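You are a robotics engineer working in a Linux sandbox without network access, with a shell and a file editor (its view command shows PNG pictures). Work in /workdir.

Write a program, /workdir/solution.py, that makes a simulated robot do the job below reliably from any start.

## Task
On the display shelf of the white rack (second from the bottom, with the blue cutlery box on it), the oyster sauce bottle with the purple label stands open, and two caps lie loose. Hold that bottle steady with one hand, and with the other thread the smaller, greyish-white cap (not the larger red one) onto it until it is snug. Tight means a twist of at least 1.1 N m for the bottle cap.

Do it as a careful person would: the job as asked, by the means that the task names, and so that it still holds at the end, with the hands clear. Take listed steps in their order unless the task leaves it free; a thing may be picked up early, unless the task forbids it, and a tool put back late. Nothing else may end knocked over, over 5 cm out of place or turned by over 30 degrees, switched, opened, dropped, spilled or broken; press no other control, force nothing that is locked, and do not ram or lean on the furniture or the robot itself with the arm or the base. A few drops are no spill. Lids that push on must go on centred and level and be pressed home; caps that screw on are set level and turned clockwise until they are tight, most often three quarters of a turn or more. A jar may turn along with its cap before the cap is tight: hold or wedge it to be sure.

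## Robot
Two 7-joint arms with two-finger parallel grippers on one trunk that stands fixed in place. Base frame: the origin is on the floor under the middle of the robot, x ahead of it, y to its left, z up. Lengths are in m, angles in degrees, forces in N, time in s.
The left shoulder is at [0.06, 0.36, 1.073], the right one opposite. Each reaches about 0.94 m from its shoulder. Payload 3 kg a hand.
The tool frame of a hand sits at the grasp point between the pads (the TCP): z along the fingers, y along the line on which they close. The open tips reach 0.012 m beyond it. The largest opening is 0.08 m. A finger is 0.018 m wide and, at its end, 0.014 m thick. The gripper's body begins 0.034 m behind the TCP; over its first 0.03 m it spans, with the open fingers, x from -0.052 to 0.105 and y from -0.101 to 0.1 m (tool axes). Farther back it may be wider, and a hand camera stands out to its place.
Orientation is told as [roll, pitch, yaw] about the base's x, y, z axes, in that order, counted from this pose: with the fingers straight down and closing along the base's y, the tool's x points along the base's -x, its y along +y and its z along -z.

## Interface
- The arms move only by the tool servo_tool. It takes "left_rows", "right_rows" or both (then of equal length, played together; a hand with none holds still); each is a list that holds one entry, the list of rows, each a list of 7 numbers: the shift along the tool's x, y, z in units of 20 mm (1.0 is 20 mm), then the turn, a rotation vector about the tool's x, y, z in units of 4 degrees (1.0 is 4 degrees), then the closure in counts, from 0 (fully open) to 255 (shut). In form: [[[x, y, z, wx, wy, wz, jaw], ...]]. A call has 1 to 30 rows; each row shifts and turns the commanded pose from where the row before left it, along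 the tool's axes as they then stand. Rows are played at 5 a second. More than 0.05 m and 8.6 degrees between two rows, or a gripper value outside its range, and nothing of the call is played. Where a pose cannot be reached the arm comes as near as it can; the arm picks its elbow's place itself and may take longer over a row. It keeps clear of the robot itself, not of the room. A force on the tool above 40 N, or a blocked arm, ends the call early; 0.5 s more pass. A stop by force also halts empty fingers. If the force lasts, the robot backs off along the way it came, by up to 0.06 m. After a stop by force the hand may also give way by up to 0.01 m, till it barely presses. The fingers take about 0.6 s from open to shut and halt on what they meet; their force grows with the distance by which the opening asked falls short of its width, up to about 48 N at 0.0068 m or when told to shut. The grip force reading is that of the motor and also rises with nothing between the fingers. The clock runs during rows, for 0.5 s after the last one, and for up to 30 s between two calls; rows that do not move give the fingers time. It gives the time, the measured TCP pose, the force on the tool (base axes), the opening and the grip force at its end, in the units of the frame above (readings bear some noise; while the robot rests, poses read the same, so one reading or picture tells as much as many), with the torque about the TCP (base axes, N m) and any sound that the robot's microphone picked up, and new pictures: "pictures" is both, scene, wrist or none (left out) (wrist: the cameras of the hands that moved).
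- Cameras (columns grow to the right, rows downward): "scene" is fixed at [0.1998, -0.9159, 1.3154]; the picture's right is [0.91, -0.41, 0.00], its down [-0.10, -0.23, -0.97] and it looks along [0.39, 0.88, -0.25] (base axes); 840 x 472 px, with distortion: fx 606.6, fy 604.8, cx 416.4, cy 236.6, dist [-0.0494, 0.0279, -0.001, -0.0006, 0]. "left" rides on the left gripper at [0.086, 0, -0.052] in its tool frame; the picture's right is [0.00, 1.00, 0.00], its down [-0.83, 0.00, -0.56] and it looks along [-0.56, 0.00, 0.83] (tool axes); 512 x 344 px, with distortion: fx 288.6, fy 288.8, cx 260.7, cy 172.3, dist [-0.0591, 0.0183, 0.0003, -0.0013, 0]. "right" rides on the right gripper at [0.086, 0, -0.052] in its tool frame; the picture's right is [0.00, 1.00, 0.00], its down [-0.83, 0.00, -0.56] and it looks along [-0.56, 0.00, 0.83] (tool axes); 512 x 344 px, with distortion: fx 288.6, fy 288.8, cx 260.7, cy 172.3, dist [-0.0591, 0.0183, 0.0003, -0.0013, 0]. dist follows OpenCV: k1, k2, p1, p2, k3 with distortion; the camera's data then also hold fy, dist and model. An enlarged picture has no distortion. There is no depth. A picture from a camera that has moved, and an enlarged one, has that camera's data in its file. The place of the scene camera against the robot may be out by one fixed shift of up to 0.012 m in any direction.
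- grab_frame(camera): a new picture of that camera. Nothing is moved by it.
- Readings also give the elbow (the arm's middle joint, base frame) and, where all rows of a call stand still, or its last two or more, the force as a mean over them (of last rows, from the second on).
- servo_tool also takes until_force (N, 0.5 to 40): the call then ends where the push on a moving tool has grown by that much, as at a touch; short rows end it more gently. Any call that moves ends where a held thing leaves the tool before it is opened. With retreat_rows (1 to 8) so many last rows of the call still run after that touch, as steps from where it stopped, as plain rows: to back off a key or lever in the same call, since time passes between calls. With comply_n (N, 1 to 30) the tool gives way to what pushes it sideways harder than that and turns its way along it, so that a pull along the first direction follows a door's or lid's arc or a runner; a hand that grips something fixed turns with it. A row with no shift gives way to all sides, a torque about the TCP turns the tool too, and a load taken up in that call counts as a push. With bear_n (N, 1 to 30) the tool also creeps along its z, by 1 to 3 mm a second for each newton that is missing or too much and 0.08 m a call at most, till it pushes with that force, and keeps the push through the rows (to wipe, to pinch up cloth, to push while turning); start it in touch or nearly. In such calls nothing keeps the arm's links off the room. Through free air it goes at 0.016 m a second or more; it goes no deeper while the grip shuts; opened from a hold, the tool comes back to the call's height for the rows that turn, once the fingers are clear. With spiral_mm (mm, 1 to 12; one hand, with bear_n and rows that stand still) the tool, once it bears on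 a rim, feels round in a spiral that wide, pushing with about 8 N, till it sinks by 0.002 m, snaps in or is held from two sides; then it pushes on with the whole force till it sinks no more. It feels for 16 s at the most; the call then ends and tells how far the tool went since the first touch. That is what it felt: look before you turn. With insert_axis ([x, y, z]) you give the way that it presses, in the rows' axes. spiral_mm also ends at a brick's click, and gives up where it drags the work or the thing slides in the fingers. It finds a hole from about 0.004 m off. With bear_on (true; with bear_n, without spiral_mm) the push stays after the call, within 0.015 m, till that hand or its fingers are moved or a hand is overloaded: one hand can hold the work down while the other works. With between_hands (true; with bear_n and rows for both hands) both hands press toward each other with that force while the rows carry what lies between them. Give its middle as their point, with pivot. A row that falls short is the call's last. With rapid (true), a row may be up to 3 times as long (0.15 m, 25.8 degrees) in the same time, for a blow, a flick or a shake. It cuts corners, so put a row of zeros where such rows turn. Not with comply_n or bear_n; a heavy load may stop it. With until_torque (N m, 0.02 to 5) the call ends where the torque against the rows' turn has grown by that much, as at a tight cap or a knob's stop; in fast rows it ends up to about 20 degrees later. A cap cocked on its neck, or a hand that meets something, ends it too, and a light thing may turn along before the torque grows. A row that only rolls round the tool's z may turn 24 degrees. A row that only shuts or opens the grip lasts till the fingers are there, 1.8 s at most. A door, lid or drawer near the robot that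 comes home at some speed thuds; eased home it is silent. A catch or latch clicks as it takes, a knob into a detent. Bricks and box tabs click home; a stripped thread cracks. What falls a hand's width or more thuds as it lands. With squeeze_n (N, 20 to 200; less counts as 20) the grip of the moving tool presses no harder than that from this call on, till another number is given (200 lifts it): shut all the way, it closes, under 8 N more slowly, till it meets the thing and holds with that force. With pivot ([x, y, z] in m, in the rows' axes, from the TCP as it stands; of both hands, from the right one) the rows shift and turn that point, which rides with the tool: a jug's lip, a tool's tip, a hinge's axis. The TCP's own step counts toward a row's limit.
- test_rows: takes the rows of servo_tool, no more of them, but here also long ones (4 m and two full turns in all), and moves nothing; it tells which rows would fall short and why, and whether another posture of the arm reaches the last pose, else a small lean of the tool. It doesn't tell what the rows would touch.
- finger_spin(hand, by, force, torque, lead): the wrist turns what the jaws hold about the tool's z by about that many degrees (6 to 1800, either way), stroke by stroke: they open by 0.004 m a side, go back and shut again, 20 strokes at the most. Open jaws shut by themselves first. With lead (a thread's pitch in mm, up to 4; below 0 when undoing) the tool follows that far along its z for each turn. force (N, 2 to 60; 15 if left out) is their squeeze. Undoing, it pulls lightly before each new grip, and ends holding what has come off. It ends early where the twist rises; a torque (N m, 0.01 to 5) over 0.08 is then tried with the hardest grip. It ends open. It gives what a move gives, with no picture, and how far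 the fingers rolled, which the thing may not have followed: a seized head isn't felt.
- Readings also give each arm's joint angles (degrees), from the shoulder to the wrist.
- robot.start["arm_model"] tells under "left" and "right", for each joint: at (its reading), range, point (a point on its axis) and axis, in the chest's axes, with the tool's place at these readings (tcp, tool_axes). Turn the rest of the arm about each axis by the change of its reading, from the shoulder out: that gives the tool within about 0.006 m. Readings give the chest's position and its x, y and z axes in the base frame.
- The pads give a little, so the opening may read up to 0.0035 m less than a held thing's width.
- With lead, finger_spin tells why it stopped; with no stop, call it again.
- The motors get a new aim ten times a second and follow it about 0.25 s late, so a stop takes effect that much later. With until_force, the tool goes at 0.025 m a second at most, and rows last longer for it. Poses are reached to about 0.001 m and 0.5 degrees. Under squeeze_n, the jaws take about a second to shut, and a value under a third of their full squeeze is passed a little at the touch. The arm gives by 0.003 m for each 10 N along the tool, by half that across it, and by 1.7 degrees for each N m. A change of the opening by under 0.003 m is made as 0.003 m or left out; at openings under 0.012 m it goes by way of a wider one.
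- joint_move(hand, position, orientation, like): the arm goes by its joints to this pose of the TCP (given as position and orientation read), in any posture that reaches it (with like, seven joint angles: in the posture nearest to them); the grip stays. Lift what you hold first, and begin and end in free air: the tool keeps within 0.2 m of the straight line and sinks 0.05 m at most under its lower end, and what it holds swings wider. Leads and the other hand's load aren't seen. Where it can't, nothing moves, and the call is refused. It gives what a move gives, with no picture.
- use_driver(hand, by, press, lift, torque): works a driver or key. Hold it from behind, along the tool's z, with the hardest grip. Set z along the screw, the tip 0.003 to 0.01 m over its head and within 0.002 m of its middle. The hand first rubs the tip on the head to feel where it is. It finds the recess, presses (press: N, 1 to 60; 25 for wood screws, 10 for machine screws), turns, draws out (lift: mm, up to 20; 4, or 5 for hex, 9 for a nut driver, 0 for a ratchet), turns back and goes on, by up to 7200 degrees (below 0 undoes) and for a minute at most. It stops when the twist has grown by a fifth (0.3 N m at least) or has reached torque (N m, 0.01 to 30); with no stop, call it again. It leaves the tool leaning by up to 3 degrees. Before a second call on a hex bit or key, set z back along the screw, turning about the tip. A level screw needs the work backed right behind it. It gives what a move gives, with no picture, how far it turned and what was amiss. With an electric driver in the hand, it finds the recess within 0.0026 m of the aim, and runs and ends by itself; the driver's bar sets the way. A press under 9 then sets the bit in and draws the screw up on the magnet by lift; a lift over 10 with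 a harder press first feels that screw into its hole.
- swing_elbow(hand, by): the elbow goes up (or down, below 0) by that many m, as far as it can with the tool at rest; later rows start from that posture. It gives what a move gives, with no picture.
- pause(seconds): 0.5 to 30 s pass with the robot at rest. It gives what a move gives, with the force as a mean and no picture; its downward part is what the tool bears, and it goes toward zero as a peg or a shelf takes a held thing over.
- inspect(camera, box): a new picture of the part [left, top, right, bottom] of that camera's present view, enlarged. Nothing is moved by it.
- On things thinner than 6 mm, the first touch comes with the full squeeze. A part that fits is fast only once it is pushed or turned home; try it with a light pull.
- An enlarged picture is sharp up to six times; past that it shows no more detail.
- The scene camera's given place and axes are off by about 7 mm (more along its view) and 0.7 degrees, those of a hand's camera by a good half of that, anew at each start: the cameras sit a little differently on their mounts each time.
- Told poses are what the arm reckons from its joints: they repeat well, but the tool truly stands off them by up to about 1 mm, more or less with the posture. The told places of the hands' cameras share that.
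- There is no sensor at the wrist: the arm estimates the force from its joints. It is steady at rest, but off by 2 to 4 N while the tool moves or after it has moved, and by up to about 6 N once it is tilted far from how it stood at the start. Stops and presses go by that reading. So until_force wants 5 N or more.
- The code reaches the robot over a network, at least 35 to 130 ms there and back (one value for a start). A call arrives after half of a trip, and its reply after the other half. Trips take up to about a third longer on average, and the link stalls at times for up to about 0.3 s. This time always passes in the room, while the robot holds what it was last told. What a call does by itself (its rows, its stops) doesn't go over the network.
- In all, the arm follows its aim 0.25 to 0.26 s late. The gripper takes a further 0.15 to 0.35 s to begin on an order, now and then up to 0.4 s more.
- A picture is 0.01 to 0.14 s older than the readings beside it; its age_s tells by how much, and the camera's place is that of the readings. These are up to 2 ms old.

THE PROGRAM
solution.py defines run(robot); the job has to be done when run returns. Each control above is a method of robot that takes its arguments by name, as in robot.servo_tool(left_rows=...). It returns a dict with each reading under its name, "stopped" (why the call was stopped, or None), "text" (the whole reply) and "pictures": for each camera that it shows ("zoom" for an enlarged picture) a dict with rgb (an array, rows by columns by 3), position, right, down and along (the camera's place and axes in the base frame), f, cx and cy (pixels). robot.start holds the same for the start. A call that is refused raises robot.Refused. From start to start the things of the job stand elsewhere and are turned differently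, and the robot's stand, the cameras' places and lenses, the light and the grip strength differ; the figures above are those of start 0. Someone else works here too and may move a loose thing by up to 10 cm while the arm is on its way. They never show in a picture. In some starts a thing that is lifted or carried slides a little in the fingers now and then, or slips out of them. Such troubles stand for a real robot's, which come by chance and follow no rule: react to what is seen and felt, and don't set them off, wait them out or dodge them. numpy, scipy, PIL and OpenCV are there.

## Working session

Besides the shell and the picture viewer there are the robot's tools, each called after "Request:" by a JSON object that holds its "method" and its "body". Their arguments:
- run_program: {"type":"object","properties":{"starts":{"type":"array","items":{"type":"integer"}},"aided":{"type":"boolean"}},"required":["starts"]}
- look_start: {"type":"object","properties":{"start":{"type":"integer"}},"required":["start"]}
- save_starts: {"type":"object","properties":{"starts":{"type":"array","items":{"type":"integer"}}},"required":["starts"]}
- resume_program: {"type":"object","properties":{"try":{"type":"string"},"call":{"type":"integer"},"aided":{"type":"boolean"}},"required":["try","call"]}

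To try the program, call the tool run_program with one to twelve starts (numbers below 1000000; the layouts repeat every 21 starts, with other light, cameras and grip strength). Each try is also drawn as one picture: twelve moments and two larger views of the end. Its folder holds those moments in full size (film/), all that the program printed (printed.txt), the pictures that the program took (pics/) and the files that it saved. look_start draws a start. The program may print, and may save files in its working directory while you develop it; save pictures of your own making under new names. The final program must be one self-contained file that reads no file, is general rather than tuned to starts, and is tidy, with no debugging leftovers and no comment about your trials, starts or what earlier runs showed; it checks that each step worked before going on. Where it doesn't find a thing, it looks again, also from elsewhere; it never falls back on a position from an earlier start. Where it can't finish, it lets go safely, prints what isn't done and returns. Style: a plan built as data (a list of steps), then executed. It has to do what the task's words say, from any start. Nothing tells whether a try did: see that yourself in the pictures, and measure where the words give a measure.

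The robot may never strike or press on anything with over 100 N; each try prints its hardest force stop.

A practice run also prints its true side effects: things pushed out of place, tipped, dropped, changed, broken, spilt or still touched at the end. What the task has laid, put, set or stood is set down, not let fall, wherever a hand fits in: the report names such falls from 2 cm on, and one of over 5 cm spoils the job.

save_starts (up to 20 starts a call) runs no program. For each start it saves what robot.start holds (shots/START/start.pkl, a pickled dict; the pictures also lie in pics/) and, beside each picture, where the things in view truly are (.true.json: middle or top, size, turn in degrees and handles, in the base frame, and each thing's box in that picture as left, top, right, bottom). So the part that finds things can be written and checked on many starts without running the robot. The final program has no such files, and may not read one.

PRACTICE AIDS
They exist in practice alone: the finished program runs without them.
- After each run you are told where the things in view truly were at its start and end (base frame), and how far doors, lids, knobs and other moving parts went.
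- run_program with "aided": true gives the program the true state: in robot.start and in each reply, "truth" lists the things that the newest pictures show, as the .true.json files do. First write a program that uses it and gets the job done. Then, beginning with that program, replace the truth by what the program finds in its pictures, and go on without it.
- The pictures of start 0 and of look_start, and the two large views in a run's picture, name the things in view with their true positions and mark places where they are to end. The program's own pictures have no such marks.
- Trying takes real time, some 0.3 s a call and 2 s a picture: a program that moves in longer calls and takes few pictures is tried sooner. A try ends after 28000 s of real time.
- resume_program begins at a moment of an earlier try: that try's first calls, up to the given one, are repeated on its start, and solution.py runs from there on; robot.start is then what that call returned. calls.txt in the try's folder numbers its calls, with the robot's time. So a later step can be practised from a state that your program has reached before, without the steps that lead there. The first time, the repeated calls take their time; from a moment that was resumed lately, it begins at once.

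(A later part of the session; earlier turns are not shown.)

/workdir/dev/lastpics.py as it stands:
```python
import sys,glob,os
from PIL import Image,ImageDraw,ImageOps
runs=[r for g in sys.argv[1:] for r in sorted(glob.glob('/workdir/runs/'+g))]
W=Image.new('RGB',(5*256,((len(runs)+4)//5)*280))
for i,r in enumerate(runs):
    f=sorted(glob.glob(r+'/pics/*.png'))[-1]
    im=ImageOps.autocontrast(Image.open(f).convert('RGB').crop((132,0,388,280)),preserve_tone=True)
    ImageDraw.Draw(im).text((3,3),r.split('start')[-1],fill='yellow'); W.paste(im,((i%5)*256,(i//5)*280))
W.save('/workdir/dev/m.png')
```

View /workdir/dev/m.png

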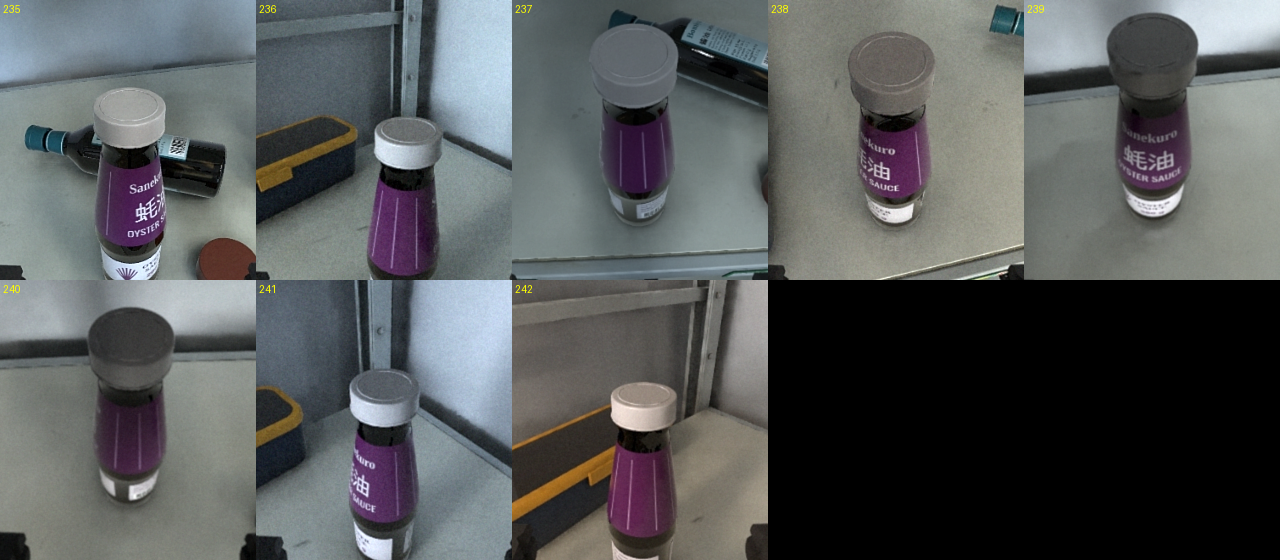

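Request:
{"method": "run_program", "body": {"starts": [243,244,245,246,247,248,249,250]}}

```text
start 243: the program ran to its end; ended at 402 s after 258 calls; force stops 0; side effects: none; picture: runs/070_start243/film.png
truly, at the start (base frame, m): oyster sauce bottle middle [0.779, 0.097, 0.89], turned 92.0 degrees; magnetic price tag middle [0.497, -0.036, 1.215], turned -90.0 degrees; magnetic price tag middle [0.497, -0.204, 1.215], turned -90.0 degrees; light soy sauce bottle middle [0.585, 0.196, 1.357], turned -77.0 degrees; oyster sauce bottle middle [0.586, -0.158, 1.326], turned -100.0 degrees; dark soy sauce bottle middle [0.588, 0.085, 1.357], turned -89.0 degrees; rice vinegar bottle middle [0.584, -0.04, 1.357], turned -77.0 degrees; oyster sauce bottle middle [0.583, -0.271, 1.326], turned -89.0 degrees; magnetic price tag middle [0.497, -0.39, 1.215], turned -90.0 degrees; bottle cap middle [0.585, 0.196, 1.47], turned -77.0 degrees; dark soy sauce bottle middle [0.695, 0.079, 1.357], turned -92.0 degrees; oyster sauce bottle middle [0.695, -0.154, 1.326], turned -90.0 degrees; rice vinegar bottle middle [0.692, -0.039, 1.357], turned -87.0 degrees; sugar jar middle [0.589, -0.391, 1.283], turned -88.0 degrees; jar lid middle [0.589, -0.391, 1.324], turned -88.0 degrees; display cutlery box lid middle [0.686, 0.226, 0.868], turned to -0.0 degrees (shut 0.0, open 110.0)
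truly, at the end (base frame, m): magnetic price tag middle [0.497, 0.2, 1.215], turned -90.0 degrees; magnetic price tag middle [0.497, 0.002, 0.772], turned -90.0 degrees; display cutlery box lid middle [0.686, 0.226, 0.868], turned to -0.0 degrees (shut 0.0, open 110.0); cutlery box middle [0.686, 0.226, 0.831], turned -85.0 degrees; dark soy sauce bottle middle [0.588, 0.085, 1.357], turned -89.0 degrees; light soy sauce bottle middle [0.585, 0.196, 1.357], turned -77.0 degrees; rice vinegar bottle middle [0.584, -0.04, 1.357], turned -77.0 degrees
truly, parts that move: display cutlery box lid turns from 0 (shut) to 110 (open) degrees: -0 at the start, -0 to -0 on the way, -0 at the end; display carton flap turns from 0 (shut) to 170 (open) degrees: -0 at the start, -0 to -0 on the way, -0 at the end
The cap took a twist of 1.36 N m.
The cap is tight and the bottle stands in its place.

start 244: the program ran to its end; ended at 304 s after 201 calls; force stops 0; side effects: none; picture: runs/070_start244/film.png
truly, at the start (base frame, m): oyster sauce bottle middle [0.632, -0.472, 0.89], turned 68.0 degrees; magnetic price tag middle [0.503, -0.483, 1.215], turned -135.0 degrees; magnetic price tag middle [0.384, -0.602, 1.215], turned -135.0 degrees; rice vinegar bottle middle [0.562, -0.547, 1.357], turned -122.0 degrees; oyster sauce bottle middle [0.48, -0.632, 1.326], turned -145.0 degrees; dark soy sauce bottle middle [0.652, -0.462, 1.357], turned -134.0 degrees; oyster sauce bottle middle [0.398, -0.71, 1.326], turned -134.0 degrees; rice vinegar bottle middle [0.639, -0.623, 1.357], turned -132.0 degrees; oyster sauce bottle middle [0.559, -0.706, 1.326], turned -135.0 degrees; light soy sauce bottle middle [0.729, -0.381, 1.357],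 turned -122.0 degrees; magnetic price tag middle [0.53, -0.456, 0.772], turned -135.0 degrees; bottle cap middle [0.601, -0.558, 0.807], turned -135.0 degrees
truly, at the end (base frame, m): oyster sauce bottle middle [0.631, -0.47, 0.89], turned 60.0 degrees; bottle cap middle [0.631, -0.47, 0.977], turned -85.0 degrees; magnetic price tag middle [0.53, -0.456, 0.772], turned -135.0 degrees; magnetic price tag middle [0.586, -0.399, 1.215], turned -135.0 degrees; magnetic price tag middle [0.503, -0.483, 1.215], turned -135.0 degrees; magnetic price tag middle [0.67, -0.316, 1.215], turned -135.0 degrees; display cutlery box lid middle [0.821, -0.432, 0.868], turned to -0.0 degrees (shut 0.0, open 110.0); cutlery box middle [0.822, -0.431, 0.831], turned -130.0 degrees; magnetic price tag middle [0.384, -0.602, 1.215], turned -135.0 degrees; dark soy sauce bottle middle [0.652, -0.462, 1.357], turned -134.0 degrees; rice vinegar bottle middle [0.562, -0.547, 1.357], turned -122.0 degrees; light soy sauce bottle middle [0.729, -0.381, 1.357], turned -122.0 degrees; oyster sauce bottle middle [0.48, -0.632, 1.326], turned -145.0 degrees; bottle cap middle [0.639, -0.76, 0.831], turned 105.0 degrees
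truly, parts that move: display cutlery box lid turns from 0 (shut) to 110 (open) degrees: -0 at the start, -0 to -0 on the way, -0 at the end; display carton flap turns from 0 (shut) to 170 (open) degrees: -0 at the start, -0 to -0 on the way, -0 at the end
The cap took a twist of 1.23 N m.
The cap is tight and the bottle stands in its place.

start 245: the program ran to its end; ended at 593 s after 395 calls; force stops 0; side effects: none; picture: runs/070_start245/film.png
truly, at the start (base frame, m): oyster sauce bottle middle [0.819, -0.136, 0.89], turned 176.0 degrees; magnetic price tag middle [0.447, 0.114, 1.215], turned -90.0 degrees; magnetic price tag middle [0.447, 0.232, 1.215], turned -90.0 degrees; magnetic price tag middle [0.447, -0.476, 1.215], turned -90.0 degrees; magnetic price tag middle [0.447, 0.35, 1.215], turned -90.0 degrees; spray bottle box middle [0.55, -0.62, 1.352], turned -87.0 degrees; bamboo salt jar middle [0.533, -0.473, 1.29], turned -77.0 degrees; magnetic price tag middle [0.447, -0.358, 1.215], turned -90.0 degrees; magnetic price tag middle [0.447, 0.152, 0.772], turned -90.0 degrees; bottle cap middle [0.57, 0.13, 0.807], turned -90.0 degrees; magnetic price tag middle [0.447, -0.24, 1.215], turned -90.0 degrees; display carton flap middle [0.703, -0.565, 1.034], turned to -0.0 degrees (shut 0.0, open 170.0); display cutlery box lid middle [0.636, 0.376, 0.868], turned to -0.0 degrees (shut 0.0, open 110.0); jar lid middle [0.52, -0.15, 0.81], turned -90.0 degrees; magnetic price tag middle [0.447, -0.132, 0.762], turned -90.0 degrees
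truly, at the end (base frame, m): oyster sauce bottle middle [0.819, -0.139, 0.89], turned 179.0 degrees; magnetic price tag middle [0.447, 0.35, 1.215], turned -90.0 degrees; magnetic price tag middle [0.447, 0.232, 1.215], turned -90.0 degrees; magnetic price tag middle [0.447, 0.114, 1.215], turned -90.0 degrees; display cutlery box lid middle [0.636, 0.376, 0.868], turned to -0.0 degrees (shut 0.0, open 110.0); magnetic price tag middle [0.447, 0.152, 0.772], turned -90.0 degrees; cutlery box middle [0.636, 0.376, 0.831], turned -85.0 degrees; magnetic price tag middle [0.447, -0.054, 1.215], turned -90.0 degrees
truly, parts that move: display carton flap turns from 0 (shut) to 170 (open) degrees: -0 at the start, -0 to -0 on the way, -0 at the end; display cutlery box lid turns from 0 (shut) to 110 (open) degrees: -0 at the start, -0 to -0 on the way, -0 at the end
The cap took a twist of 1.48 N m.
The cap is tight and the bottle stands in its place.

start 246: the program ran to its end; ended at 599 s after 399 calls; force stops 0; side effects: none; picture: runs/070_start246/film.png
truly, at the start (base frame, m): oyster sauce bottle middle [0.792, -0.066, 0.89], turned -53.0 degrees; magnetic price tag middle [0.447, 0.15, 1.215], turned -90.0 degrees; magnetic price tag middle [0.447, 0.032, 1.215], turned -90.0 degrees; magnetic price tag middle [0.447, -0.254, 1.215], turned -90.0 degrees; magnetic price tag middle [0.447, -0.086, 1.215], turned -90.0 degrees; light soy sauce bottle middle [0.535, 0.146, 1.357], turned -77.0 degrees; oyster sauce bottle middle [0.536, -0.208, 1.326], turned -100.0 degrees; magnetic price tag middle [0.447, -0.44, 1.215], turned -90.0 degrees; oyster sauce bottle middle [0.533, -0.321, 1.326], turned -89.0 degrees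; sugar jar middle [0.538, -0.441, 1.283], turned -88.0 degrees; oyster sauce bottle middle [0.645, -0.204, 1.326], turned -90.0 degrees; display cutlery box lid middle [0.636, 0.175, 0.868], turned to -0.0 degrees (shut 0.0, open 110.0); jar lid middle [0.52, -0.35, 0.81], turned -90.0 degrees; magnetic price tag middle [0.447, -0.332, 0.762], turned -90.0 degrees
truly, at the end (base frame, m): oyster sauce bottle middle [0.8, -0.062, 0.89], turned -63.0 degrees; magnetic price tag middle [0.447, -0.254, 1.215], turned -90.0 degrees; magnetic price tag middle [0.447, -0.44, 1.215], turned -90.0 degrees; magnetic price tag middle [0.447, -0.086, 1.215], turned -90.0 degrees; oyster sauce bottle middle [0.533, -0.321, 1.326], turned -89.0 degrees; sugar jar middle [0.538, -0.441, 1.283], turned -88.0 degrees; oyster sauce bottle middle [0.536, -0.208, 1.326], turned -100.0 degrees; light soy sauce bottle middle [0.683, -0.284, 0.831], turned 150.0 degrees; magnetic price tag middle [0.447, 0.032, 1.215], turned -90.0 degrees; rice vinegar bottle middle [0.534, -0.09, 1.357], turned -77.0 degrees; oyster sauce bottle middle [0.645, -0.204, 1.326], turned -90.0 degrees
truly, parts that move: display cutlery box lid turns from 0 (shut) to 110 (open) degrees: -0 at the start, -0 to -0 on the way, -0 at the end; display carton flap turns from 0 (shut) to 170 (open) degrees: -0 at the start, -0 to -0 on the way, -0 at the end
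The cap took a twist of 1.26 N m.
The cap is tight and the bottle stands in its place.

start 247: the program ran to its end; ended at 523 s after 359 calls; force stops 0; side effects: none; picture: runs/070_start247/film.png
truly, at the start (base frame, m): oyster sauce bottle middle [0.802, -0.007, 0.89], turned 155.0 degrees; magnetic price tag middle [0.547, -0.254, 1.215], turned -90.0 degrees; magnetic price tag middle [0.547, 0.15, 1.215], turned -90.0 degrees; magnetic price tag middle [0.547, 0.032, 1.215], turned -90.0 degrees; oyster sauce bottle middle [0.636, -0.208, 1.326], turned -100.0 degrees; oyster sauce bottle middle [0.633, -0.321, 1.326], turned -89.0 degrees; magnetic price tag middle [0.547, -0.44, 1.215], turned -90.0 degrees; light soy sauce bottle middle [0.635, 0.146, 1.357], turned -77.0 degrees; rice vinegar bottle middle [0.634, -0.09, 1.357], turned -77.0 degrees; oyster sauce bottle middle [0.745, -0.204, 1.326], turned -90.0 degrees; rice vinegar bottle middle [0.742, -0.09, 1.357], turned -87.0 degrees; dark soy sauce bottle middle [0.745, 0.029, 1.357], turned -92.0 degrees; jar lid middle [0.62, -0.35, 0.81], turned -90.0 degrees; bottle cap middle [0.67, -0.07, 0.807], turned -90.0 degrees; magnetic price tag middle [0.547, -0.048, 0.772], turned -90.0 degrees; magnetic price tag middle [0.547, -0.332, 0.762], turned -90.0 degrees
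truly, at the end (base frame, m): oyster sauce bottle middle [0.803, -0.018, 0.89], turned 143.0 degrees; magnetic price tag middle [0.547, -0.048, 0.772], turned -90.0 degrees; magnetic price tag middle [0.547, -0.086, 1.215], turned -90.0 degrees; magnetic price tag middle [0.547, 0.032, 1.215], turned -90.0 degrees; magnetic price tag middle [0.547, 0.15, 1.215], turned -90.0 degrees; light soy sauce bottle middle [0.783, -0.284, 0.831], turned 150.0 degrees; bottle cap middle [0.803, -0.018, 0.977], turned -114.0 degrees; magnetic price tag middle [0.547, -0.44, 1.215], turned -90.0 degrees; bottle cap middle [0.839, -0.186, 0.831], turned 150.0 degrees
truly, parts that move: display cutlery box lid turns from 0 (shut) to 110 (open) degrees: -0 at the start, -0 to -0 on the way, -0 at the end; display carton flap turns from 0 (shut) to 170 (open) degrees: -0 at the start, -0 to -0 on the way, -0 at the end
The cap took a twist of 1.22 N m.
The cap is tight and the bottle stands in its place.

start 248: the program ran to its end; ended at 418 s after 286 calls; force stops 0; side effects: none; picture: runs/070_start248/film.png
truly, at the start (base frame, m): oyster sauce bottle middle [0.571, -0.085, 0.89], turned 177.0 degrees; magnetic price tag middle [0.547, 0.132, 1.215], turned -90.0 degrees; magnetic price tag middle [0.547, -0.154, 1.215], turned -90.0 degrees; magnetic price tag middle [0.547, 0.25, 1.215], turned -90.0 degrees; magnetic price tag middle [0.547, 0.014, 1.215], turned -90.0 degrees; oyster sauce bottle middle [0.633, -0.221, 1.326], turned -89.0 degrees; dark soy sauce bottle middle [0.638, 0.134, 1.357], turned -89.0 degrees; oyster sauce bottle middle [0.636, -0.108, 1.326], turned -100.0 degrees; sugar jar middle [0.638, -0.341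, 1.283], turned -88.0 degrees; light soy sauce bottle middle [0.635, 0.246, 1.357], turned -77.0 degrees; rice vinegar bottle middle [0.634, 0.01, 1.357], turned -77.0 degrees; jar lid middle [0.638, -0.341, 1.324], turned -88.0 degrees; bottle cap middle [0.633, -0.221, 1.413], turned -89.0 degrees; dark soy sauce bottle middle [0.745, 0.129, 1.357], turned -92.0 degrees; bottle cap middle [0.636, -0.108, 1.413], turned -100.0 degrees; msg seasoning jar middle [0.633, -0.458, 1.307], turned -85.0 degrees
truly, at the end (base frame, m): oyster sauce bottle middle [0.566, -0.084, 0.89], turned 161.0 degrees; bottle cap middle [0.566, -0.084, 0.977], turned -143.0 degrees; magnetic price tag middle [0.547, -0.232, 0.762], turned -90.0 degrees; jar lid middle [0.62, -0.25, 0.81], turned -90.0 degrees; magnetic price tag middle [0.547, 0.052, 0.772], turned -90.0 degrees; magnetic price tag middle [0.547, 0.014, 1.215], turned -90.0 degrees; magnetic price tag middle [0.547, -0.154, 1.215], turned -90.0 degrees; jar lid middle [0.7, -0.376, 0.888], turned -92.0 degrees; magnetic price tag middle [0.547, 0.132, 1.215], turned -90.0 degrees; sugar jar middle [0.7, -0.376, 0.847], turned -92.0 degrees; light soy sauce bottle middle [0.783, -0.184, 0.831], turned 150.0 degrees; magnetic price tag middle [0.547, -0.34, 1.215], turned -90.0 degrees; msg seasoning jar middle [0.708, -0.449, 0.871], turned -104.0 degrees; jar lid middle [0.708, -0.449, 0.932], turned -104.0 degrees; oyster sauce bottle middle [0.636, -0.108, 1.326], turned -100.0 degrees; magnetic price tag middle [0.547, 0.25, 1.215], turned -90.0 degrees
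truly, parts that move: display cutlery box lid turns from 0 (shut) to 110 (open) degrees: -0 at the start, -0 to -0 on the way, -0 at the end; display carton flap turns from 0 (shut) to 170 (open) degrees: -0 at the start, -0 to -0 on the way, -0 at the end
The cap took a twist of 1.39 N m.
The cap is tight and the bottle stands in its place.

start 249: the program ran to its end; ended at 418 s after 249 calls; force stops 0; side effects: none; picture: runs/070_start249/film.png
truly, at the start (base frame, m): oyster sauce bottle middle [0.872, -0.081, 0.89], turned -180.0 degrees; magnetic price tag middle [0.497, 0.282, 1.215], turned -90.0 degrees; magnetic price tag middle [0.497, 0.164, 1.215], turned -90.0 degrees; magnetic price tag middle [0.497, 0.4, 1.215], turned -90.0 degrees; dark soy sauce bottle middle [0.588, 0.285, 1.357], turned -89.0 degrees; rice vinegar bottle middle [0.584, 0.16, 1.357], turned -77.0 degrees; light soy sauce bottle middle [0.585, 0.396, 1.357], turned -77.0 degrees; dark soy sauce bottle middle [0.695, 0.279, 1.357], turned -92.0 degrees; oyster sauce bottle middle [0.586, 0.042, 1.326], turned -100.0 degrees; magnetic price tag middle [0.497, -0.004, 1.215], turned -90.0 degrees; magnetic price tag middle [0.497, -0.426, 1.215], turned -90.0 degrees; rice vinegar bottle middle [0.692, 0.161, 1.357], turned -87.0 degrees; bottle cap middle [0.588, 0.285, 1.47], turned -89.0 degrees; bottle cap middle [0.584, 0.16, 1.47], turned -77.0 degrees; bottle cap middle [0.586, 0.042, 1.413], turned -100.0 degrees; oyster sauce bottle middle [0.695, 0.046, 1.326], turned -90.0 degrees
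truly, at the end (base frame, m): oyster sauce bottle middle [0.869, -0.08, 0.89], turned 167.0 degrees; magnetic price tag middle [0.497, 0.202, 0.772], turned -90.0 degrees; magnetic price tag middle [0.497, -0.004, 1.215], turned -90.0 degrees; rice vinegar bottle middle [0.584, 0.16, 1.357], turned -77.0 degrees; oyster sauce bottle middle [0.586, 0.042, 1.326], turned -100.0 degrees; display cutlery box lid middle [0.686, 0.426, 0.868], turned to -0.0 degrees (shut 0.0, open 110.0); cutlery box middle [0.686, 0.426, 0.831], turned -85.0 degrees; oyster sauce bottle middle [0.583, -0.071, 1.326], turned -89.0 degrees; rice vinegar bottle middle [0.692, 0.161, 1.357], turned -87.0 degrees; dark soy sauce bottle middle [0.695, 0.279, 1.357], turned -92.0 degrees; bottle cap middle [0.586, 0.042, 1.413], turned -100.0 degrees; oyster sauce bottle middle [0.695, 0.046, 1.326], turned -90.0 degrees; magnetic price tag middle [0.497, -0.19, 1.215], turned -90.0 degrees
truly, parts that move: display cutlery box lid turns from 0 (shut) to 110 (open) degrees: -0 at the start, -0 to -0 on the way, -0 at the end; display carton flap turns from 0 (shut) to 170 (open) degrees: -0 at the start, -0 to -0 on the way, -0 at the end
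The cap took a twist of 1.44 N m.
The cap is tight and the bottle stands in its place.

start 250: the program ran to its end; ended at 562 s after 365 calls; force stops 0; side effects: none; picture: runs/070_start250/film.png
truly, at the start (base frame, m): oyster sauce bottle middle [0.934, -0.132, 0.89], turned 59.0 degrees; magnetic price tag middle [0.547, -0.254, 1.215], turned -90.0 degrees; magnetic price tag middle [0.547, 0.15, 1.215], turned -90.0 degrees; magnetic price tag middle [0.547, -0.44, 1.215], turned -90.0 degrees; oyster sauce bottle middle [0.633, -0.321, 1.326], turned -89.0 degrees; magnetic price tag middle [0.547, 0.032, 1.215], turned -90.0 degrees; sugar jar middle [0.639, -0.441, 1.283], turned -88.0 degrees; oyster sauce bottle middle [0.636, -0.208, 1.326], turned -100.0 degrees; magnetic price tag middle [0.547, -0.086, 1.215], turned -90.0 degrees; sugar jar middle [0.748, -0.438, 1.283], turned -90.0 degrees; oyster sauce bottle middle [0.745, -0.204, 1.326], turned -90.0 degrees; light soy sauce bottle middle [0.635, 0.146, 1.357], turned -77.0 degrees; rice vinegar bottle middle [0.634, -0.09, 1.357], turned -77.0 degrees; dark soy sauce bottle middle [0.638, 0.035, 1.357], turned -89.0 degrees; rice vinegar bottle middle [0.742, -0.089, 1.357], turned -87.0 degrees; dark soy sauce bottle middle [0.745, 0.029, 1.357], turned -92.0 degrees
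truly, at the end (base frame, m): oyster sauce bottle middle [0.934, -0.133, 0.89], turned 49.0 degrees; magnetic price tag middle [0.547, -0.048, 0.772], turned -90.0 degrees; display cutlery box lid middle [0.736, 0.176, 0.868], turned to -0.0 degrees (shut 0.0, open 110.0); cutlery box middle [0.736, 0.176, 0.831], turned -85.0 degrees; magnetic price tag middle [0.547, -0.254, 1.215], turned -90.0 degrees; rice vinegar bottle middle [0.634, -0.09, 1.357], turned -77.0 degrees
truly, parts that move: display cutlery box lid turns from 0 (shut) to 110 (open) degrees: -0 at the start, -0 to -0 on the way, -0 at the end; display carton flap turns from 0 (shut) to 170 (open) degrees: -0 at the start, -0 to -0 on the way, -0 at the end
The cap took a twist of 1.19 N m.
The cap is tight and the bottle stands in its place.
```

```bash
cd /workdir && python3 dev/lastpics.py '070_*'
```

```text
(no output)
```

View /workdir/dev/m.png

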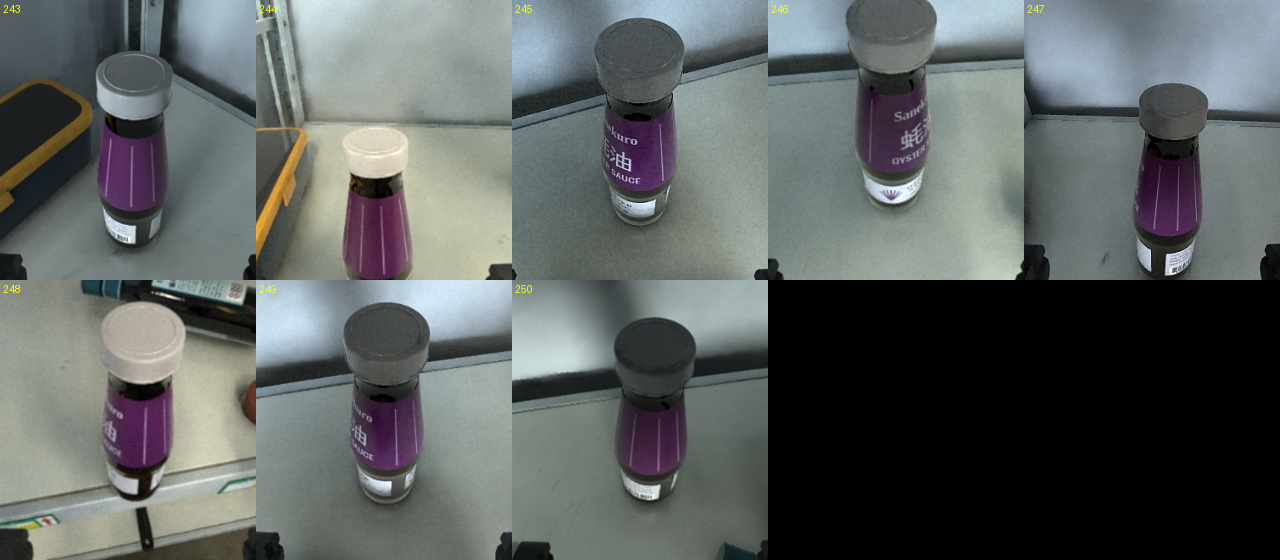

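View /workdir/runs/070_start250/film.png

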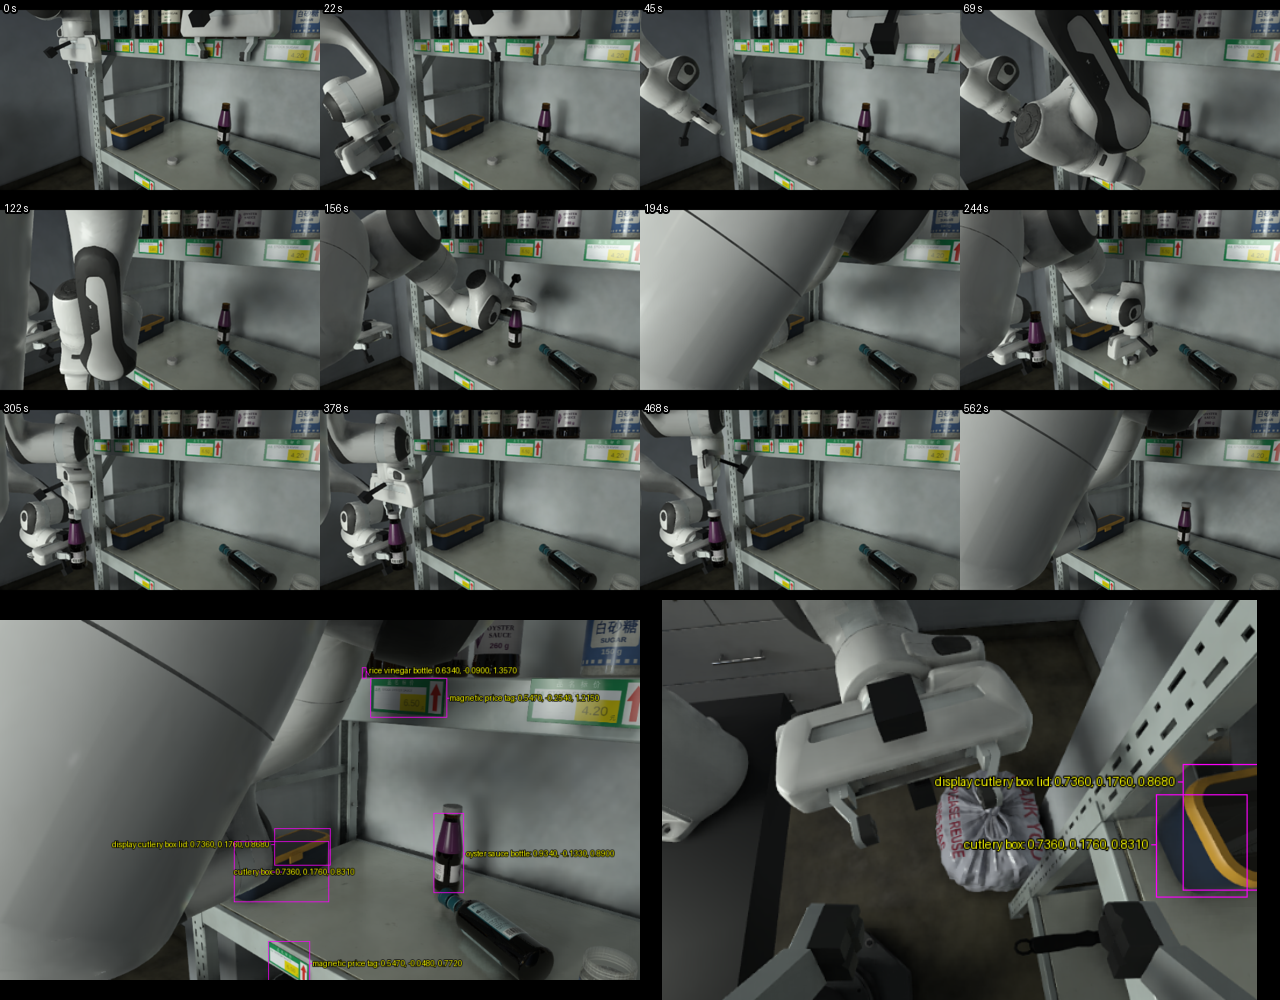

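Request:
{"method": "run_program", "body": {"starts": [251,252,253,254,255,256,257,258]}}

```text
start 251: the program ran to its end; ended at 443 s after 299 calls; force stops 0; side effects: none; picture: runs/071_start251/film.png
truly, at the start (base frame, m): oyster sauce bottle middle [0.738, -0.029, 0.89], turned -27.0 degrees; magnetic price tag middle [0.697, 0.2, 1.215], turned -90.0 degrees; magnetic price tag middle [0.697, 0.082, 1.215], turned -90.0 degrees; msg seasoning jar middle [0.783, -0.508, 1.307], turned -85.0 degrees; jar lid middle [0.77, -0.3, 0.81], turned -90.0 degrees; jar lid middle [0.85, -0.426, 0.888], turned -92.0 degrees; jar lid middle [0.858, -0.499, 0.932], turned -104.0 degrees; jar lid middle [0.783, -0.508, 1.368], turned -85.0 degrees; light soy sauce bottle middle [0.785, 0.196, 1.357], turned -77.0 degrees; magnetic price tag middle [0.697, -0.282, 0.762], turned -90.0 degrees; dark soy sauce bottle middle [0.788, 0.084, 1.357], turned -89.0 degrees; sugar jar middle [0.85, -0.426, 0.847], turned -92.0 degrees; bamboo salt jar middle [0.783, -0.624, 1.29], turned -77.0 degrees; msg seasoning jar middle [0.858, -0.499, 0.871], turned -104.0 degrees; rice vinegar bottle middle [0.784, -0.04, 1.357], turned -77.0 degrees; jar lid middle [0.783, -0.624, 1.336], turned -77.0 degrees
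truly, at the end (base frame, m): oyster sauce bottle middle [0.741, -0.026, 0.89], turned -42.0 degrees; bottle cap middle [0.741, -0.026, 0.977], turned -12.0 degrees; magnetic price tag middle [0.697, 0.002, 0.772], turned -90.0 degrees; magnetic price tag middle [0.697, -0.282, 0.762], turned -90.0 degrees; jar lid middle [0.77, -0.3, 0.81], turned -90.0 degrees; display cutlery box lid middle [0.886, 0.225, 0.868], turned to -0.0 degrees (shut 0.0, open 110.0); cutlery box middle [0.886, 0.226, 0.831], turned -86.0 degrees; light soy sauce bottle middle [0.933, -0.234, 0.831], turned 150.0 degrees; bottle cap middle [0.989, -0.136, 0.831], turned 150.0 degrees
truly, parts that move: display cutlery box lid turns from 0 (shut) to 110 (open) degrees: -0 at the start, -0 to -0 on the way, -0 at the end
The cap took a twist of 1.35 N m.
The cap is tight and the bottle stands in its place.

start 252: the program ran to its end; ended at 435 s after 288 calls; force stops 0; side effects: none; picture: runs/071_start252/film.png
truly, at the start (base frame, m): oyster sauce bottle middle [0.799, 0.056, 0.89], turned 28.0 degrees; magnetic price tag middle [0.747, 0.25, 1.215], turned -90.0 degrees; magnetic price tag middle [0.747, 0.132, 1.215], turned -90.0 degrees; magnetic price tag middle [0.747, -0.154, 1.215], turned -90.0 degrees; magnetic price tag middle [0.747, -0.34, 1.215], turned -90.0 degrees; light soy sauce bottle middle [0.835, 0.246, 1.357], turned -77.0 degrees; magnetic price tag middle [0.747, 0.014, 1.215], turned -90.0 degrees; dark soy sauce bottle middle [0.838, 0.134, 1.357], turned -89.0 degrees; magnetic price tag middle [0.747, -0.458, 1.215], turned -90.0 degrees; sugar jar middle [0.838, -0.341, 1.283], turned -88.0 degrees; light soy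 sauce bottle middle [0.946, 0.253, 1.357], turned -93.0 degrees; jar lid middle [0.838, -0.341, 1.324], turned -88.0 degrees; dark soy sauce bottle middle [0.945, 0.129, 1.357], turned -92.0 degrees; msg seasoning jar middle [0.833, -0.458, 1.307], turned -85.0 degrees; magnetic price tag middle [0.747, -0.576, 1.215], turned -90.0 degrees; jar lid middle [0.833, -0.458, 1.368], turned -85.0 degrees
truly, at the end (base frame, m): oyster sauce bottle middle [0.798, 0.057, 0.89], turned 23.0 degrees; bottle cap middle [0.798, 0.057, 0.977], turned -171.0 degrees; magnetic price tag middle [0.747, 0.052, 0.772], turned -90.0 degrees; magnetic price tag middle [0.747, 0.014, 1.215], turned -90.0 degrees; magnetic price tag middle [0.747, -0.232, 0.762], turned -90.0 degrees; magnetic price tag middle [0.747, 0.132, 1.215], turned -90.0 degrees; jar lid middle [0.82, -0.25, 0.81], turned -90.0 degrees; magnetic price tag middle [0.747, -0.154, 1.215], turned -90.0 degrees; magnetic price tag middle [0.747, 0.25, 1.215], turned -90.0 degrees; display cutlery box lid middle [0.936, 0.275, 0.868], turned to -0.0 degrees (shut 0.0, open 110.0); cutlery box middle [0.936, 0.276, 0.831], turned -86.0 degrees; rice vinegar bottle middle [0.834, 0.01, 1.357], turned -77.0 degrees; oyster sauce bottle middle [0.836, -0.108, 1.326], turned -100.0 degrees; dark soy sauce bottle middle [0.838, 0.134, 1.357], turned -89.0 degrees; light soy sauce bottle middle [0.983, -0.184, 0.831], turned 150.0 degrees; magnetic price tag middle [0.747, -0.34, 1.215], turned -90.0 degrees
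truly, parts that move: display cutlery box lid turns from 0 (shut) to 110 (open) degrees: -0 at the start, -0 to -0 on the way, -0 at the end
The cap took a twist of 1.32 N m.
The cap is tight and the bottle stands in its place.

start 253: the program ran to its end; ended at 539 s after 372 calls; force stops 0; side effects: none; picture: runs/071_start253/film.png
truly, at the start (base frame, m): oyster sauce bottle middle [0.801, 0.036, 0.89], turned 138.0 degrees; magnetic price tag middle [0.547, -0.154, 1.215], turned -90.0 degrees; magnetic price tag middle [0.547, 0.25, 1.215], turned -90.0 degrees; magnetic price tag middle [0.547, 0.132, 1.215], turned -90.0 degrees; magnetic price tag middle [0.547, -0.34, 1.215], turned -90.0 degrees; oyster sauce bottle middle [0.633, -0.221, 1.326], turned -89.0 degrees; oyster sauce bottle middle [0.636, -0.108, 1.326], turned -100.0 degrees; magnetic price tag middle [0.547, 0.014, 1.215], turned -90.0 degrees; sugar jar middle [0.638, -0.341, 1.283], turned -88.0 degrees; magnetic price tag middle [0.547, -0.458, 1.215], turned -90.0 degrees; light soy sauce bottle middle [0.635, 0.246, 1.357], turned -77.0 degrees; dark soy sauce bottle middle [0.638, 0.134, 1.357], turned -89.0 degrees; rice vinegar bottle middle [0.634, 0.01, 1.357], turned -77.0 degrees; msg seasoning jar middle [0.633, -0.458, 1.307], turned -85.0 degrees; sugar jar middle [0.748, -0.338, 1.283], turned -90.0 degrees; dark soy sauce bottle middle [0.745, 0.129, 1.357], turned -92.0 degrees
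truly, at the end (base frame, m): oyster sauce bottle middle [0.799, 0.032, 0.89], turned 126.0 degrees; magnetic price tag middle [0.547, 0.052, 0.772], turned -90.0 degrees; magnetic price tag middle [0.547, 0.014, 1.215], turned -90.0 degrees; magnetic price tag middle [0.547, 0.132, 1.215], turned -90.0 degrees; bottle cap middle [0.799, 0.032, 0.977], turned -8.0 degrees; jar lid middle [0.7, -0.376, 0.888], turned -92.0 degrees; sugar jar middle [0.7, -0.376, 0.847], turned -92.0 degrees; light soy sauce bottle middle [0.783, -0.184, 0.831], turned 150.0 degrees; magnetic price tag middle [0.547, -0.34, 1.215], turned -90.0 degrees; magnetic price tag middle [0.547, 0.25, 1.215], turned -90.0 degrees; jar lid middle [0.708, -0.449, 0.932], turned -104.0 degrees; bottle cap middle [0.839, -0.086, 0.831], turned 150.0 degrees; display cutlery box lid middle [0.736, 0.275, 0.868], turned to -0.0 degrees (shut 0.0, open 110.0); magnetic price tag middle [0.547, -0.458, 1.215], turned -90.0 degrees; cutlery box middle [0.736, 0.276, 0.831], turned -86.0 degrees
truly, parts that move: display cutlery box lid turns from 0 (shut) to 110 (open) degrees: -0 at the start, -0 to -0 on the way, -0 at the end
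The cap took a twist of 1.28 N m.
The cap is tight and the bottle stands in its place.

start 254: the program ran to its end; ended at 346 s after 228 calls; force stops 0; side effects: none; picture: runs/071_start254/film.png
truly, at the start (base frame, m): oyster sauce bottle middle [0.456, -0.51, 0.89], turned -31.0 degrees; magnetic price tag middle [0.384, -0.531, 1.215], turned -135.0 degrees; magnetic price tag middle [0.503, -0.412, 1.215], turned -135.0 degrees; magnetic price tag middle [0.253, -0.663, 1.215], turned -135.0 degrees; oyster sauce bottle middle [0.48, -0.561, 1.326], turned -145.0 degrees; oyster sauce bottle middle [0.398, -0.639, 1.326], turned -134.0 degrees; magnetic price tag middle [0.586, -0.329, 1.215], turned -135.0 degrees; rice vinegar bottle middle [0.562, -0.476, 1.357], turned -122.0 degrees; sugar jar middle [0.316, -0.728, 1.283], turned -133.0 degrees; jar lid middle [0.316, -0.728, 1.324], turned -133.0 degrees; magnetic price tag middle [0.169, -0.746, 1.215], turned -135.0 degrees; oyster sauce bottle middle [0.559, -0.636, 1.326], turned -135.0 degrees; magnetic price tag middle [0.67, -0.245, 1.215], turned -135.0 degrees; dark soy sauce bottle middle [0.652, -0.391, 1.357], turned -134.0 degrees; msg seasoning jar middle [0.23, -0.806, 1.307], turned -130.0 degrees; rice vinegar bottle middle [0.639, -0.553, 1.357], turned -132.0 degrees
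truly, at the end (base frame, m): oyster sauce bottle middle [0.457, -0.508, 0.89], turned -33.0 degrees; bottle cap middle [0.457, -0.508, 0.977], turned -101.0 degrees; jar lid middle [0.368, -0.65, 0.81], turned -135.0 degrees; magnetic price tag middle [0.384, -0.531, 1.215], turned -135.0 degrees; magnetic price tag middle [0.329, -0.586, 0.762], turned -135.0 degrees; magnetic price tag middle [0.503, -0.412, 1.215], turned -135.0 degrees; magnetic price tag middle [0.53, -0.385, 0.772], turned -135.0 degrees; magnetic price tag middle [0.253, -0.663, 1.215], turned -135.0 degrees; light soy sauce bottle middle [0.53, -0.719, 0.831], turned 105.0 degrees; jar lid middle [0.335, -0.796, 0.888], turned -137.0 degrees; sugar jar middle [0.335, -0.796, 0.847], turned -137.0 degrees; oyster sauce bottle middle [0.48, -0.561, 1.326], turned -145.0 degrees; oyster sauce bottle middle [0.398, -0.639, 1.326], turned -134.0 degrees; magnetic price tag middle [0.586, -0.329, 1.215], turned -135.0 degrees; jar lid middle [0.289, -0.853, 0.932], turned -149.0 degrees; sugar jar middle [0.316, -0.728, 1.283], turned -133.0 degrees
truly, parts that move: display cutlery box lid turns from 0 (shut) to 110 (open) degrees: -0 at the start, -0 to -0 on the way, -0 at the end; display carton flap turns from 0 (shut) to 170 (open) degrees: -0 at the start, -0 to -0 on the way, -0 at the end
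The cap took a twist of 1.38 N m.
The cap is tight and the bottle stands in its place.

start 255: the program ran to its end; ended at 503 s after 335 calls; force stops 0; side effects: none; picture: runs/071_start255/film.png
truly, at the start (base frame, m): oyster sauce bottle middle [0.896, -0.035, 0.89], turned 60.0 degrees; magnetic price tag middle [0.697, -0.304, 1.215], turned -90.0 degrees; magnetic price tag middle [0.697, 0.1, 1.215], turned -90.0 degrees; magnetic price tag middle [0.697, -0.136, 1.215], turned -90.0 degrees; magnetic price tag middle [0.697, -0.49, 1.215], turned -90.0 degrees; oyster sauce bottle middle [0.786, -0.258, 1.326], turned -100.0 degrees; oyster sauce bottle middle [0.783, -0.371, 1.326], turned -89.0 degrees; magnetic price tag middle [0.697, -0.018, 1.215], turned -90.0 degrees; sugar jar middle [0.788, -0.491, 1.283], turned -88.0 degrees; rice vinegar bottle middle [0.784, -0.14, 1.357], turned -77.0 degrees; light soy sauce bottle middle [0.785, 0.096, 1.357], turned -77.0 degrees; jar lid middle [0.788, -0.491, 1.324], turned -88.0 degrees; bottle cap middle [0.783, -0.371, 1.413], turned -89.0 degrees; magnetic price tag middle [0.697, -0.608, 1.215], turned -90.0 degrees; oyster sauce bottle middle [0.895, -0.254, 1.326], turned -90.0 degrees; dark soy sauce bottle middle [0.788, -0.016, 1.357], turned -89.0 degrees
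truly, at the end (base frame, m): oyster sauce bottle middle [0.898, -0.034, 0.89], turned 64.0 degrees; magnetic price tag middle [0.697, -0.098, 0.772], turned -90.0 degrees; magnetic price tag middle [0.697, -0.018, 1.215], turned -90.0 degrees; magnetic price tag middle [0.697, 0.1, 1.215], turned -90.0 degrees; bottle cap middle [0.898, -0.034, 0.977], turned -135.0 degrees; magnetic price tag middle [0.697, -0.136, 1.215], turned -90.0 degrees; display cutlery box lid middle [0.886, 0.125, 0.868], turned to -0.0 degrees (shut 0.0, open 110.0); cutlery box middle [0.886, 0.126, 0.831], turned -86.0 degrees; dark soy sauce bottle middle [0.788, -0.016, 1.357], turned -89.0 degrees; magnetic price tag middle [0.697, -0.304, 1.215], turned -90.0 degrees; light soy sauce bottle middle [0.785, 0.096, 1.357], turned -77.0 degrees; rice vinegar bottle middle [0.784, -0.14, 1.357], turned -77.0 degrees; magnetic price tag middle [0.697, -0.382, 0.762], turned -90.0 degrees
truly, parts that move: display cutlery box lid turns from 0 (shut) to 110 (open) degrees: -0 at the start, -0 to -0 on the way, -0 at the end
The cap took a twist of 1.24 N m.
The cap is tight and the bottle stands in its place.

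start 256: the program ran to its end; ended at 357 s after 231 calls; force stops 0; side effects: none; picture: runs/071_start256/film.png
truly, at the start (base frame, m): oyster sauce bottle middle [0.696, -0.163, 0.89], turned -74.0 degrees; magnetic price tag middle [0.597, 0.132, 1.215], turned -90.0 degrees; magnetic price tag middle [0.597, -0.34, 1.215], turned -90.0 degrees; magnetic price tag middle [0.597, 0.014, 1.215], turned -90.0 degrees; magnetic price tag middle [0.597, 0.25, 1.215], turned -90.0 degrees; magnetic price tag middle [0.597, -0.458, 1.215], turned -90.0 degrees; dark soy sauce bottle middle [0.688, 0.134, 1.357], turned -89.0 degrees; sugar jar middle [0.688, -0.341, 1.283], turned -88.0 degrees; rice vinegar bottle middle [0.684, 0.01, 1.357], turned -77.0 degrees; magnetic price tag middle [0.597, -0.154, 1.215], turned -90.0 degrees; light soy sauce bottle middle [0.685, 0.246, 1.357], turned -77.0 degrees; jar lid middle [0.688, -0.341, 1.324], turned -88.0 degrees; msg seasoning jar middle [0.683, -0.458, 1.307], turned -85.0 degrees; oyster sauce bottle middle [0.683, -0.221, 1.326], turned -89.0 degrees; magnetic price tag middle [0.597, -0.576, 1.215], turned -90.0 degrees; dark soy sauce bottle middle [0.795, 0.129, 1.357], turned -92.0 degrees
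truly, at the end (base frame, m): oyster sauce bottle middle [0.697, -0.162, 0.89], turned -83.0 degrees; bottle cap middle [0.697, -0.162, 0.977], turned -11.0 degrees; magnetic price tag middle [0.597, 0.052, 0.772], turned -90.0 degrees; magnetic price tag middle [0.597, -0.232, 0.762], turned -90.0 degrees; jar lid middle [0.67, -0.25, 0.81], turned -90.0 degrees; magnetic price tag middle [0.597, -0.154, 1.215], turned -90.0 degrees; light soy sauce bottle middle [0.833, -0.184, 0.831], turned 150.0 degrees; magnetic price tag middle [0.597, -0.34, 1.215], turned -90.0 degrees; display cutlery box lid middle [0.786, 0.275, 0.868], turned to -0.0 degrees (shut 0.0, open 110.0); cutlery box middle [0.786, 0.276, 0.831], turned -86.0 degrees; jar lid middle [0.75, -0.376, 0.888], turned -92.0 degrees; sugar jar middle [0.75, -0.376, 0.847], turned -92.0 degrees; oyster sauce bottle middle [0.683, -0.221, 1.326], turned -89.0 degrees; bottle cap middle [0.889, -0.086, 0.831], turned 150.0 degrees; jar lid middle [0.758, -0.449, 0.932], turned -104.0 degrees; sugar jar middle [0.688, -0.341, 1.283], turned -88.0 degrees
truly, parts that move: display cutlery box lid turns from 0 (shut) to 110 (open) degrees: -0 at the start, -0 to -0 on the way, -0 at the end
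The cap took a twist of 1.32 N m.
The cap is tight and the bottle stands in its place.

start 257: the program ran to its end; ended at 498 s after 325 calls; force stops 0; side effects: none; picture: runs/071_start257/film.png
truly, at the start (base frame, m): oyster sauce bottle middle [0.859, -0.056, 0.89], turned 44.0 degrees; magnetic price tag middle [0.647, -0.254, 1.215], turned -90.0 degrees; magnetic price tag middle [0.647, 0.15, 1.215], turned -90.0 degrees; magnetic price tag middle [0.647, -0.44, 1.215], turned -90.0 degrees; magnetic price tag middle [0.647, -0.086, 1.215], turned -90.0 degrees; magnetic price tag middle [0.647, 0.032, 1.215], turned -90.0 degrees; oyster sauce bottle middle [0.733, -0.321, 1.326], turned -89.0 degrees; oyster sauce bottle middle [0.736, -0.208, 1.326], turned -100.0 degrees; sugar jar middle [0.739, -0.441, 1.283], turned -88.0 degrees; magnetic price tag middle [0.647, -0.558, 1.215], turned -90.0 degrees; jar lid middle [0.739, -0.441, 1.324], turned -88.0 degrees; rice vinegar bottle middle [0.734, -0.09, 1.357], turned -77.0 degrees; light soy sauce bottle middle [0.735, 0.146, 1.357], turned -77.0 degrees; msg seasoning jar middle [0.733, -0.558, 1.307], turned -85.0 degrees; jar lid middle [0.72, -0.35, 0.81], turned -90.0 degrees; magnetic price tag middle [0.647, -0.332, 0.762], turned -90.0 degrees
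truly, at the end (base frame, m): oyster sauce bottle middle [0.863, -0.056, 0.89], turned 39.0 degrees; magnetic price tag middle [0.647, -0.254, 1.215], turned -90.0 degrees; magnetic price tag middle [0.647, -0.332, 0.762], turned -90.0 degrees; jar lid middle [0.72, -0.35, 0.81], turned -90.0 degrees; magnetic price tag middle [0.647, -0.086, 1.215], turned -90.0 degrees; magnetic price tag middle [0.647, -0.048, 0.772], turned -90.0 degrees; magnetic price tag middle [0.647, -0.44, 1.215], turned -90.0 degrees; magnetic price tag middle [0.647, 0.032, 1.215], turned -90.0 degrees; magnetic price tag middle [0.647, 0.15, 1.215], turned -90.0 degrees; jar lid middle [0.8, -0.476, 0.888], turned -92.0 degrees; bottle cap middle [0.863, -0.056, 0.977], turned -29.0 degrees; oyster sauce bottle middle [0.736, -0.208, 1.326], turned -100.0 degrees; light soy sauce bottle middle [0.883, -0.284, 0.831], turned 150.0 degrees; display cutlery box lid middle [0.836, 0.176, 0.868], turned to -0.0 degrees (shut 0.0, open 110.0); oyster sauce bottle middle [0.733, -0.321, 1.326], turned -89.0 degrees; sugar jar middle [0.8, -0.476, 0.847], turned -92.0 degrees
truly, parts that move: display cutlery box lid turns from 0 (shut) to 110 (open) degrees: -0 at the start, -0 to -0 on the way, -0 at the end
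The cap took a twist of 1.31 N m.
The cap is tight and the bottle stands in its place.

start 258: the program ran to its end; ended at 503 s after 331 calls; force stops 0; side effects: none; picture: runs/071_start258/film.png
truly, at the start (base frame, m): oyster sauce bottle middle [0.516, 0.001, 0.89], turned 158.0 degrees; magnetic price tag middle [0.447, -0.24, 1.215], turned -90.0 degrees; magnetic price tag middle [0.447, 0.114, 1.215], turned -90.0 degrees; oyster sauce bottle middle [0.533, -0.121, 1.326], turned -89.0 degrees; sugar jar middle [0.539, -0.241, 1.283], turned -88.0 degrees; magnetic price tag middle [0.447, -0.358, 1.215], turned -90.0 degrees; jar lid middle [0.539, -0.241, 1.324], turned -88.0 degrees; rice vinegar bottle middle [0.534, 0.11, 1.357], turned -77.0 degrees; dark soy sauce bottle middle [0.538, 0.235, 1.357], turned -89.0 degrees; msg seasoning jar middle [0.533, -0.358, 1.307], turned -85.0 degrees; bottle cap middle [0.533, -0.121, 1.413], turned -89.0 degrees; sugar jar middle [0.648, -0.238, 1.283], turned -90.0 degrees; jar lid middle [0.533, -0.358, 1.368], turned -85.0 degrees; jar lid middle [0.648, -0.238, 1.324], turned -90.0 degrees; light soy sauce bottle middle [0.535, 0.346, 1.357], turned -77.0 degrees; magnetic price tag middle [0.447, -0.476, 1.215], turned -90.0 degrees
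truly, at the end (base frame, m): oyster sauce bottle middle [0.524, 0.002, 0.89], turned 141.0 degrees; bottle cap middle [0.524, 0.002, 0.977], turned -39.0 degrees; magnetic price tag middle [0.447, -0.132, 0.762], turned -90.0 degrees; jar lid middle [0.52, -0.15, 0.81], turned -90.0 degrees; magnetic price tag middle [0.447, 0.152, 0.772], turned -90.0 degrees; sugar jar middle [0.6, -0.276, 0.847], turned -92.0 degrees; magnetic price tag middle [0.447, -0.054, 1.215], turned -90.0 degrees; magnetic price tag middle [0.447, 0.114, 1.215], turned -90.0 degrees; bamboo salt jar middle [0.611, -0.414, 0.854], turned -104.0 degrees; magnetic price tag middle [0.447, -0.24, 1.215], turned -90.0 degrees; magnetic price tag middle [0.447, -0.358, 1.215], turned -90.0 degrees; magnetic price tag middle [0.447, 0.232, 1.215], turned -90.0 degrees; light soy sauce bottle middle [0.683, -0.084, 0.831], turned 150.0 degrees; magnetic price tag middle [0.447, -0.476, 1.215], turned -90.0 degrees; oyster sauce bottle middle [0.536, -0.008, 1.326], turned -100.0 degrees; oyster sauce bottle middle [0.533, -0.121, 1.326], turned -89.0 degrees
truly, parts that move: display cutlery box lid turns from 0 (shut) to 110 (open) degrees: -0 at the start, -0 to -0 on the way, -0 at the end; display carton flap turns from 0 (shut) to 170 (open) degrees: -0 at the start, -0 to -0 on the way, -0 at the end; stock carton flap turns from 0 (shut) to 170 (open) degrees: -0 at the start, -0 to -0 on the way, -0 at the end
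The cap took a twist of 1.38 N m.
The cap is tight and the bottle stands in its place.
```

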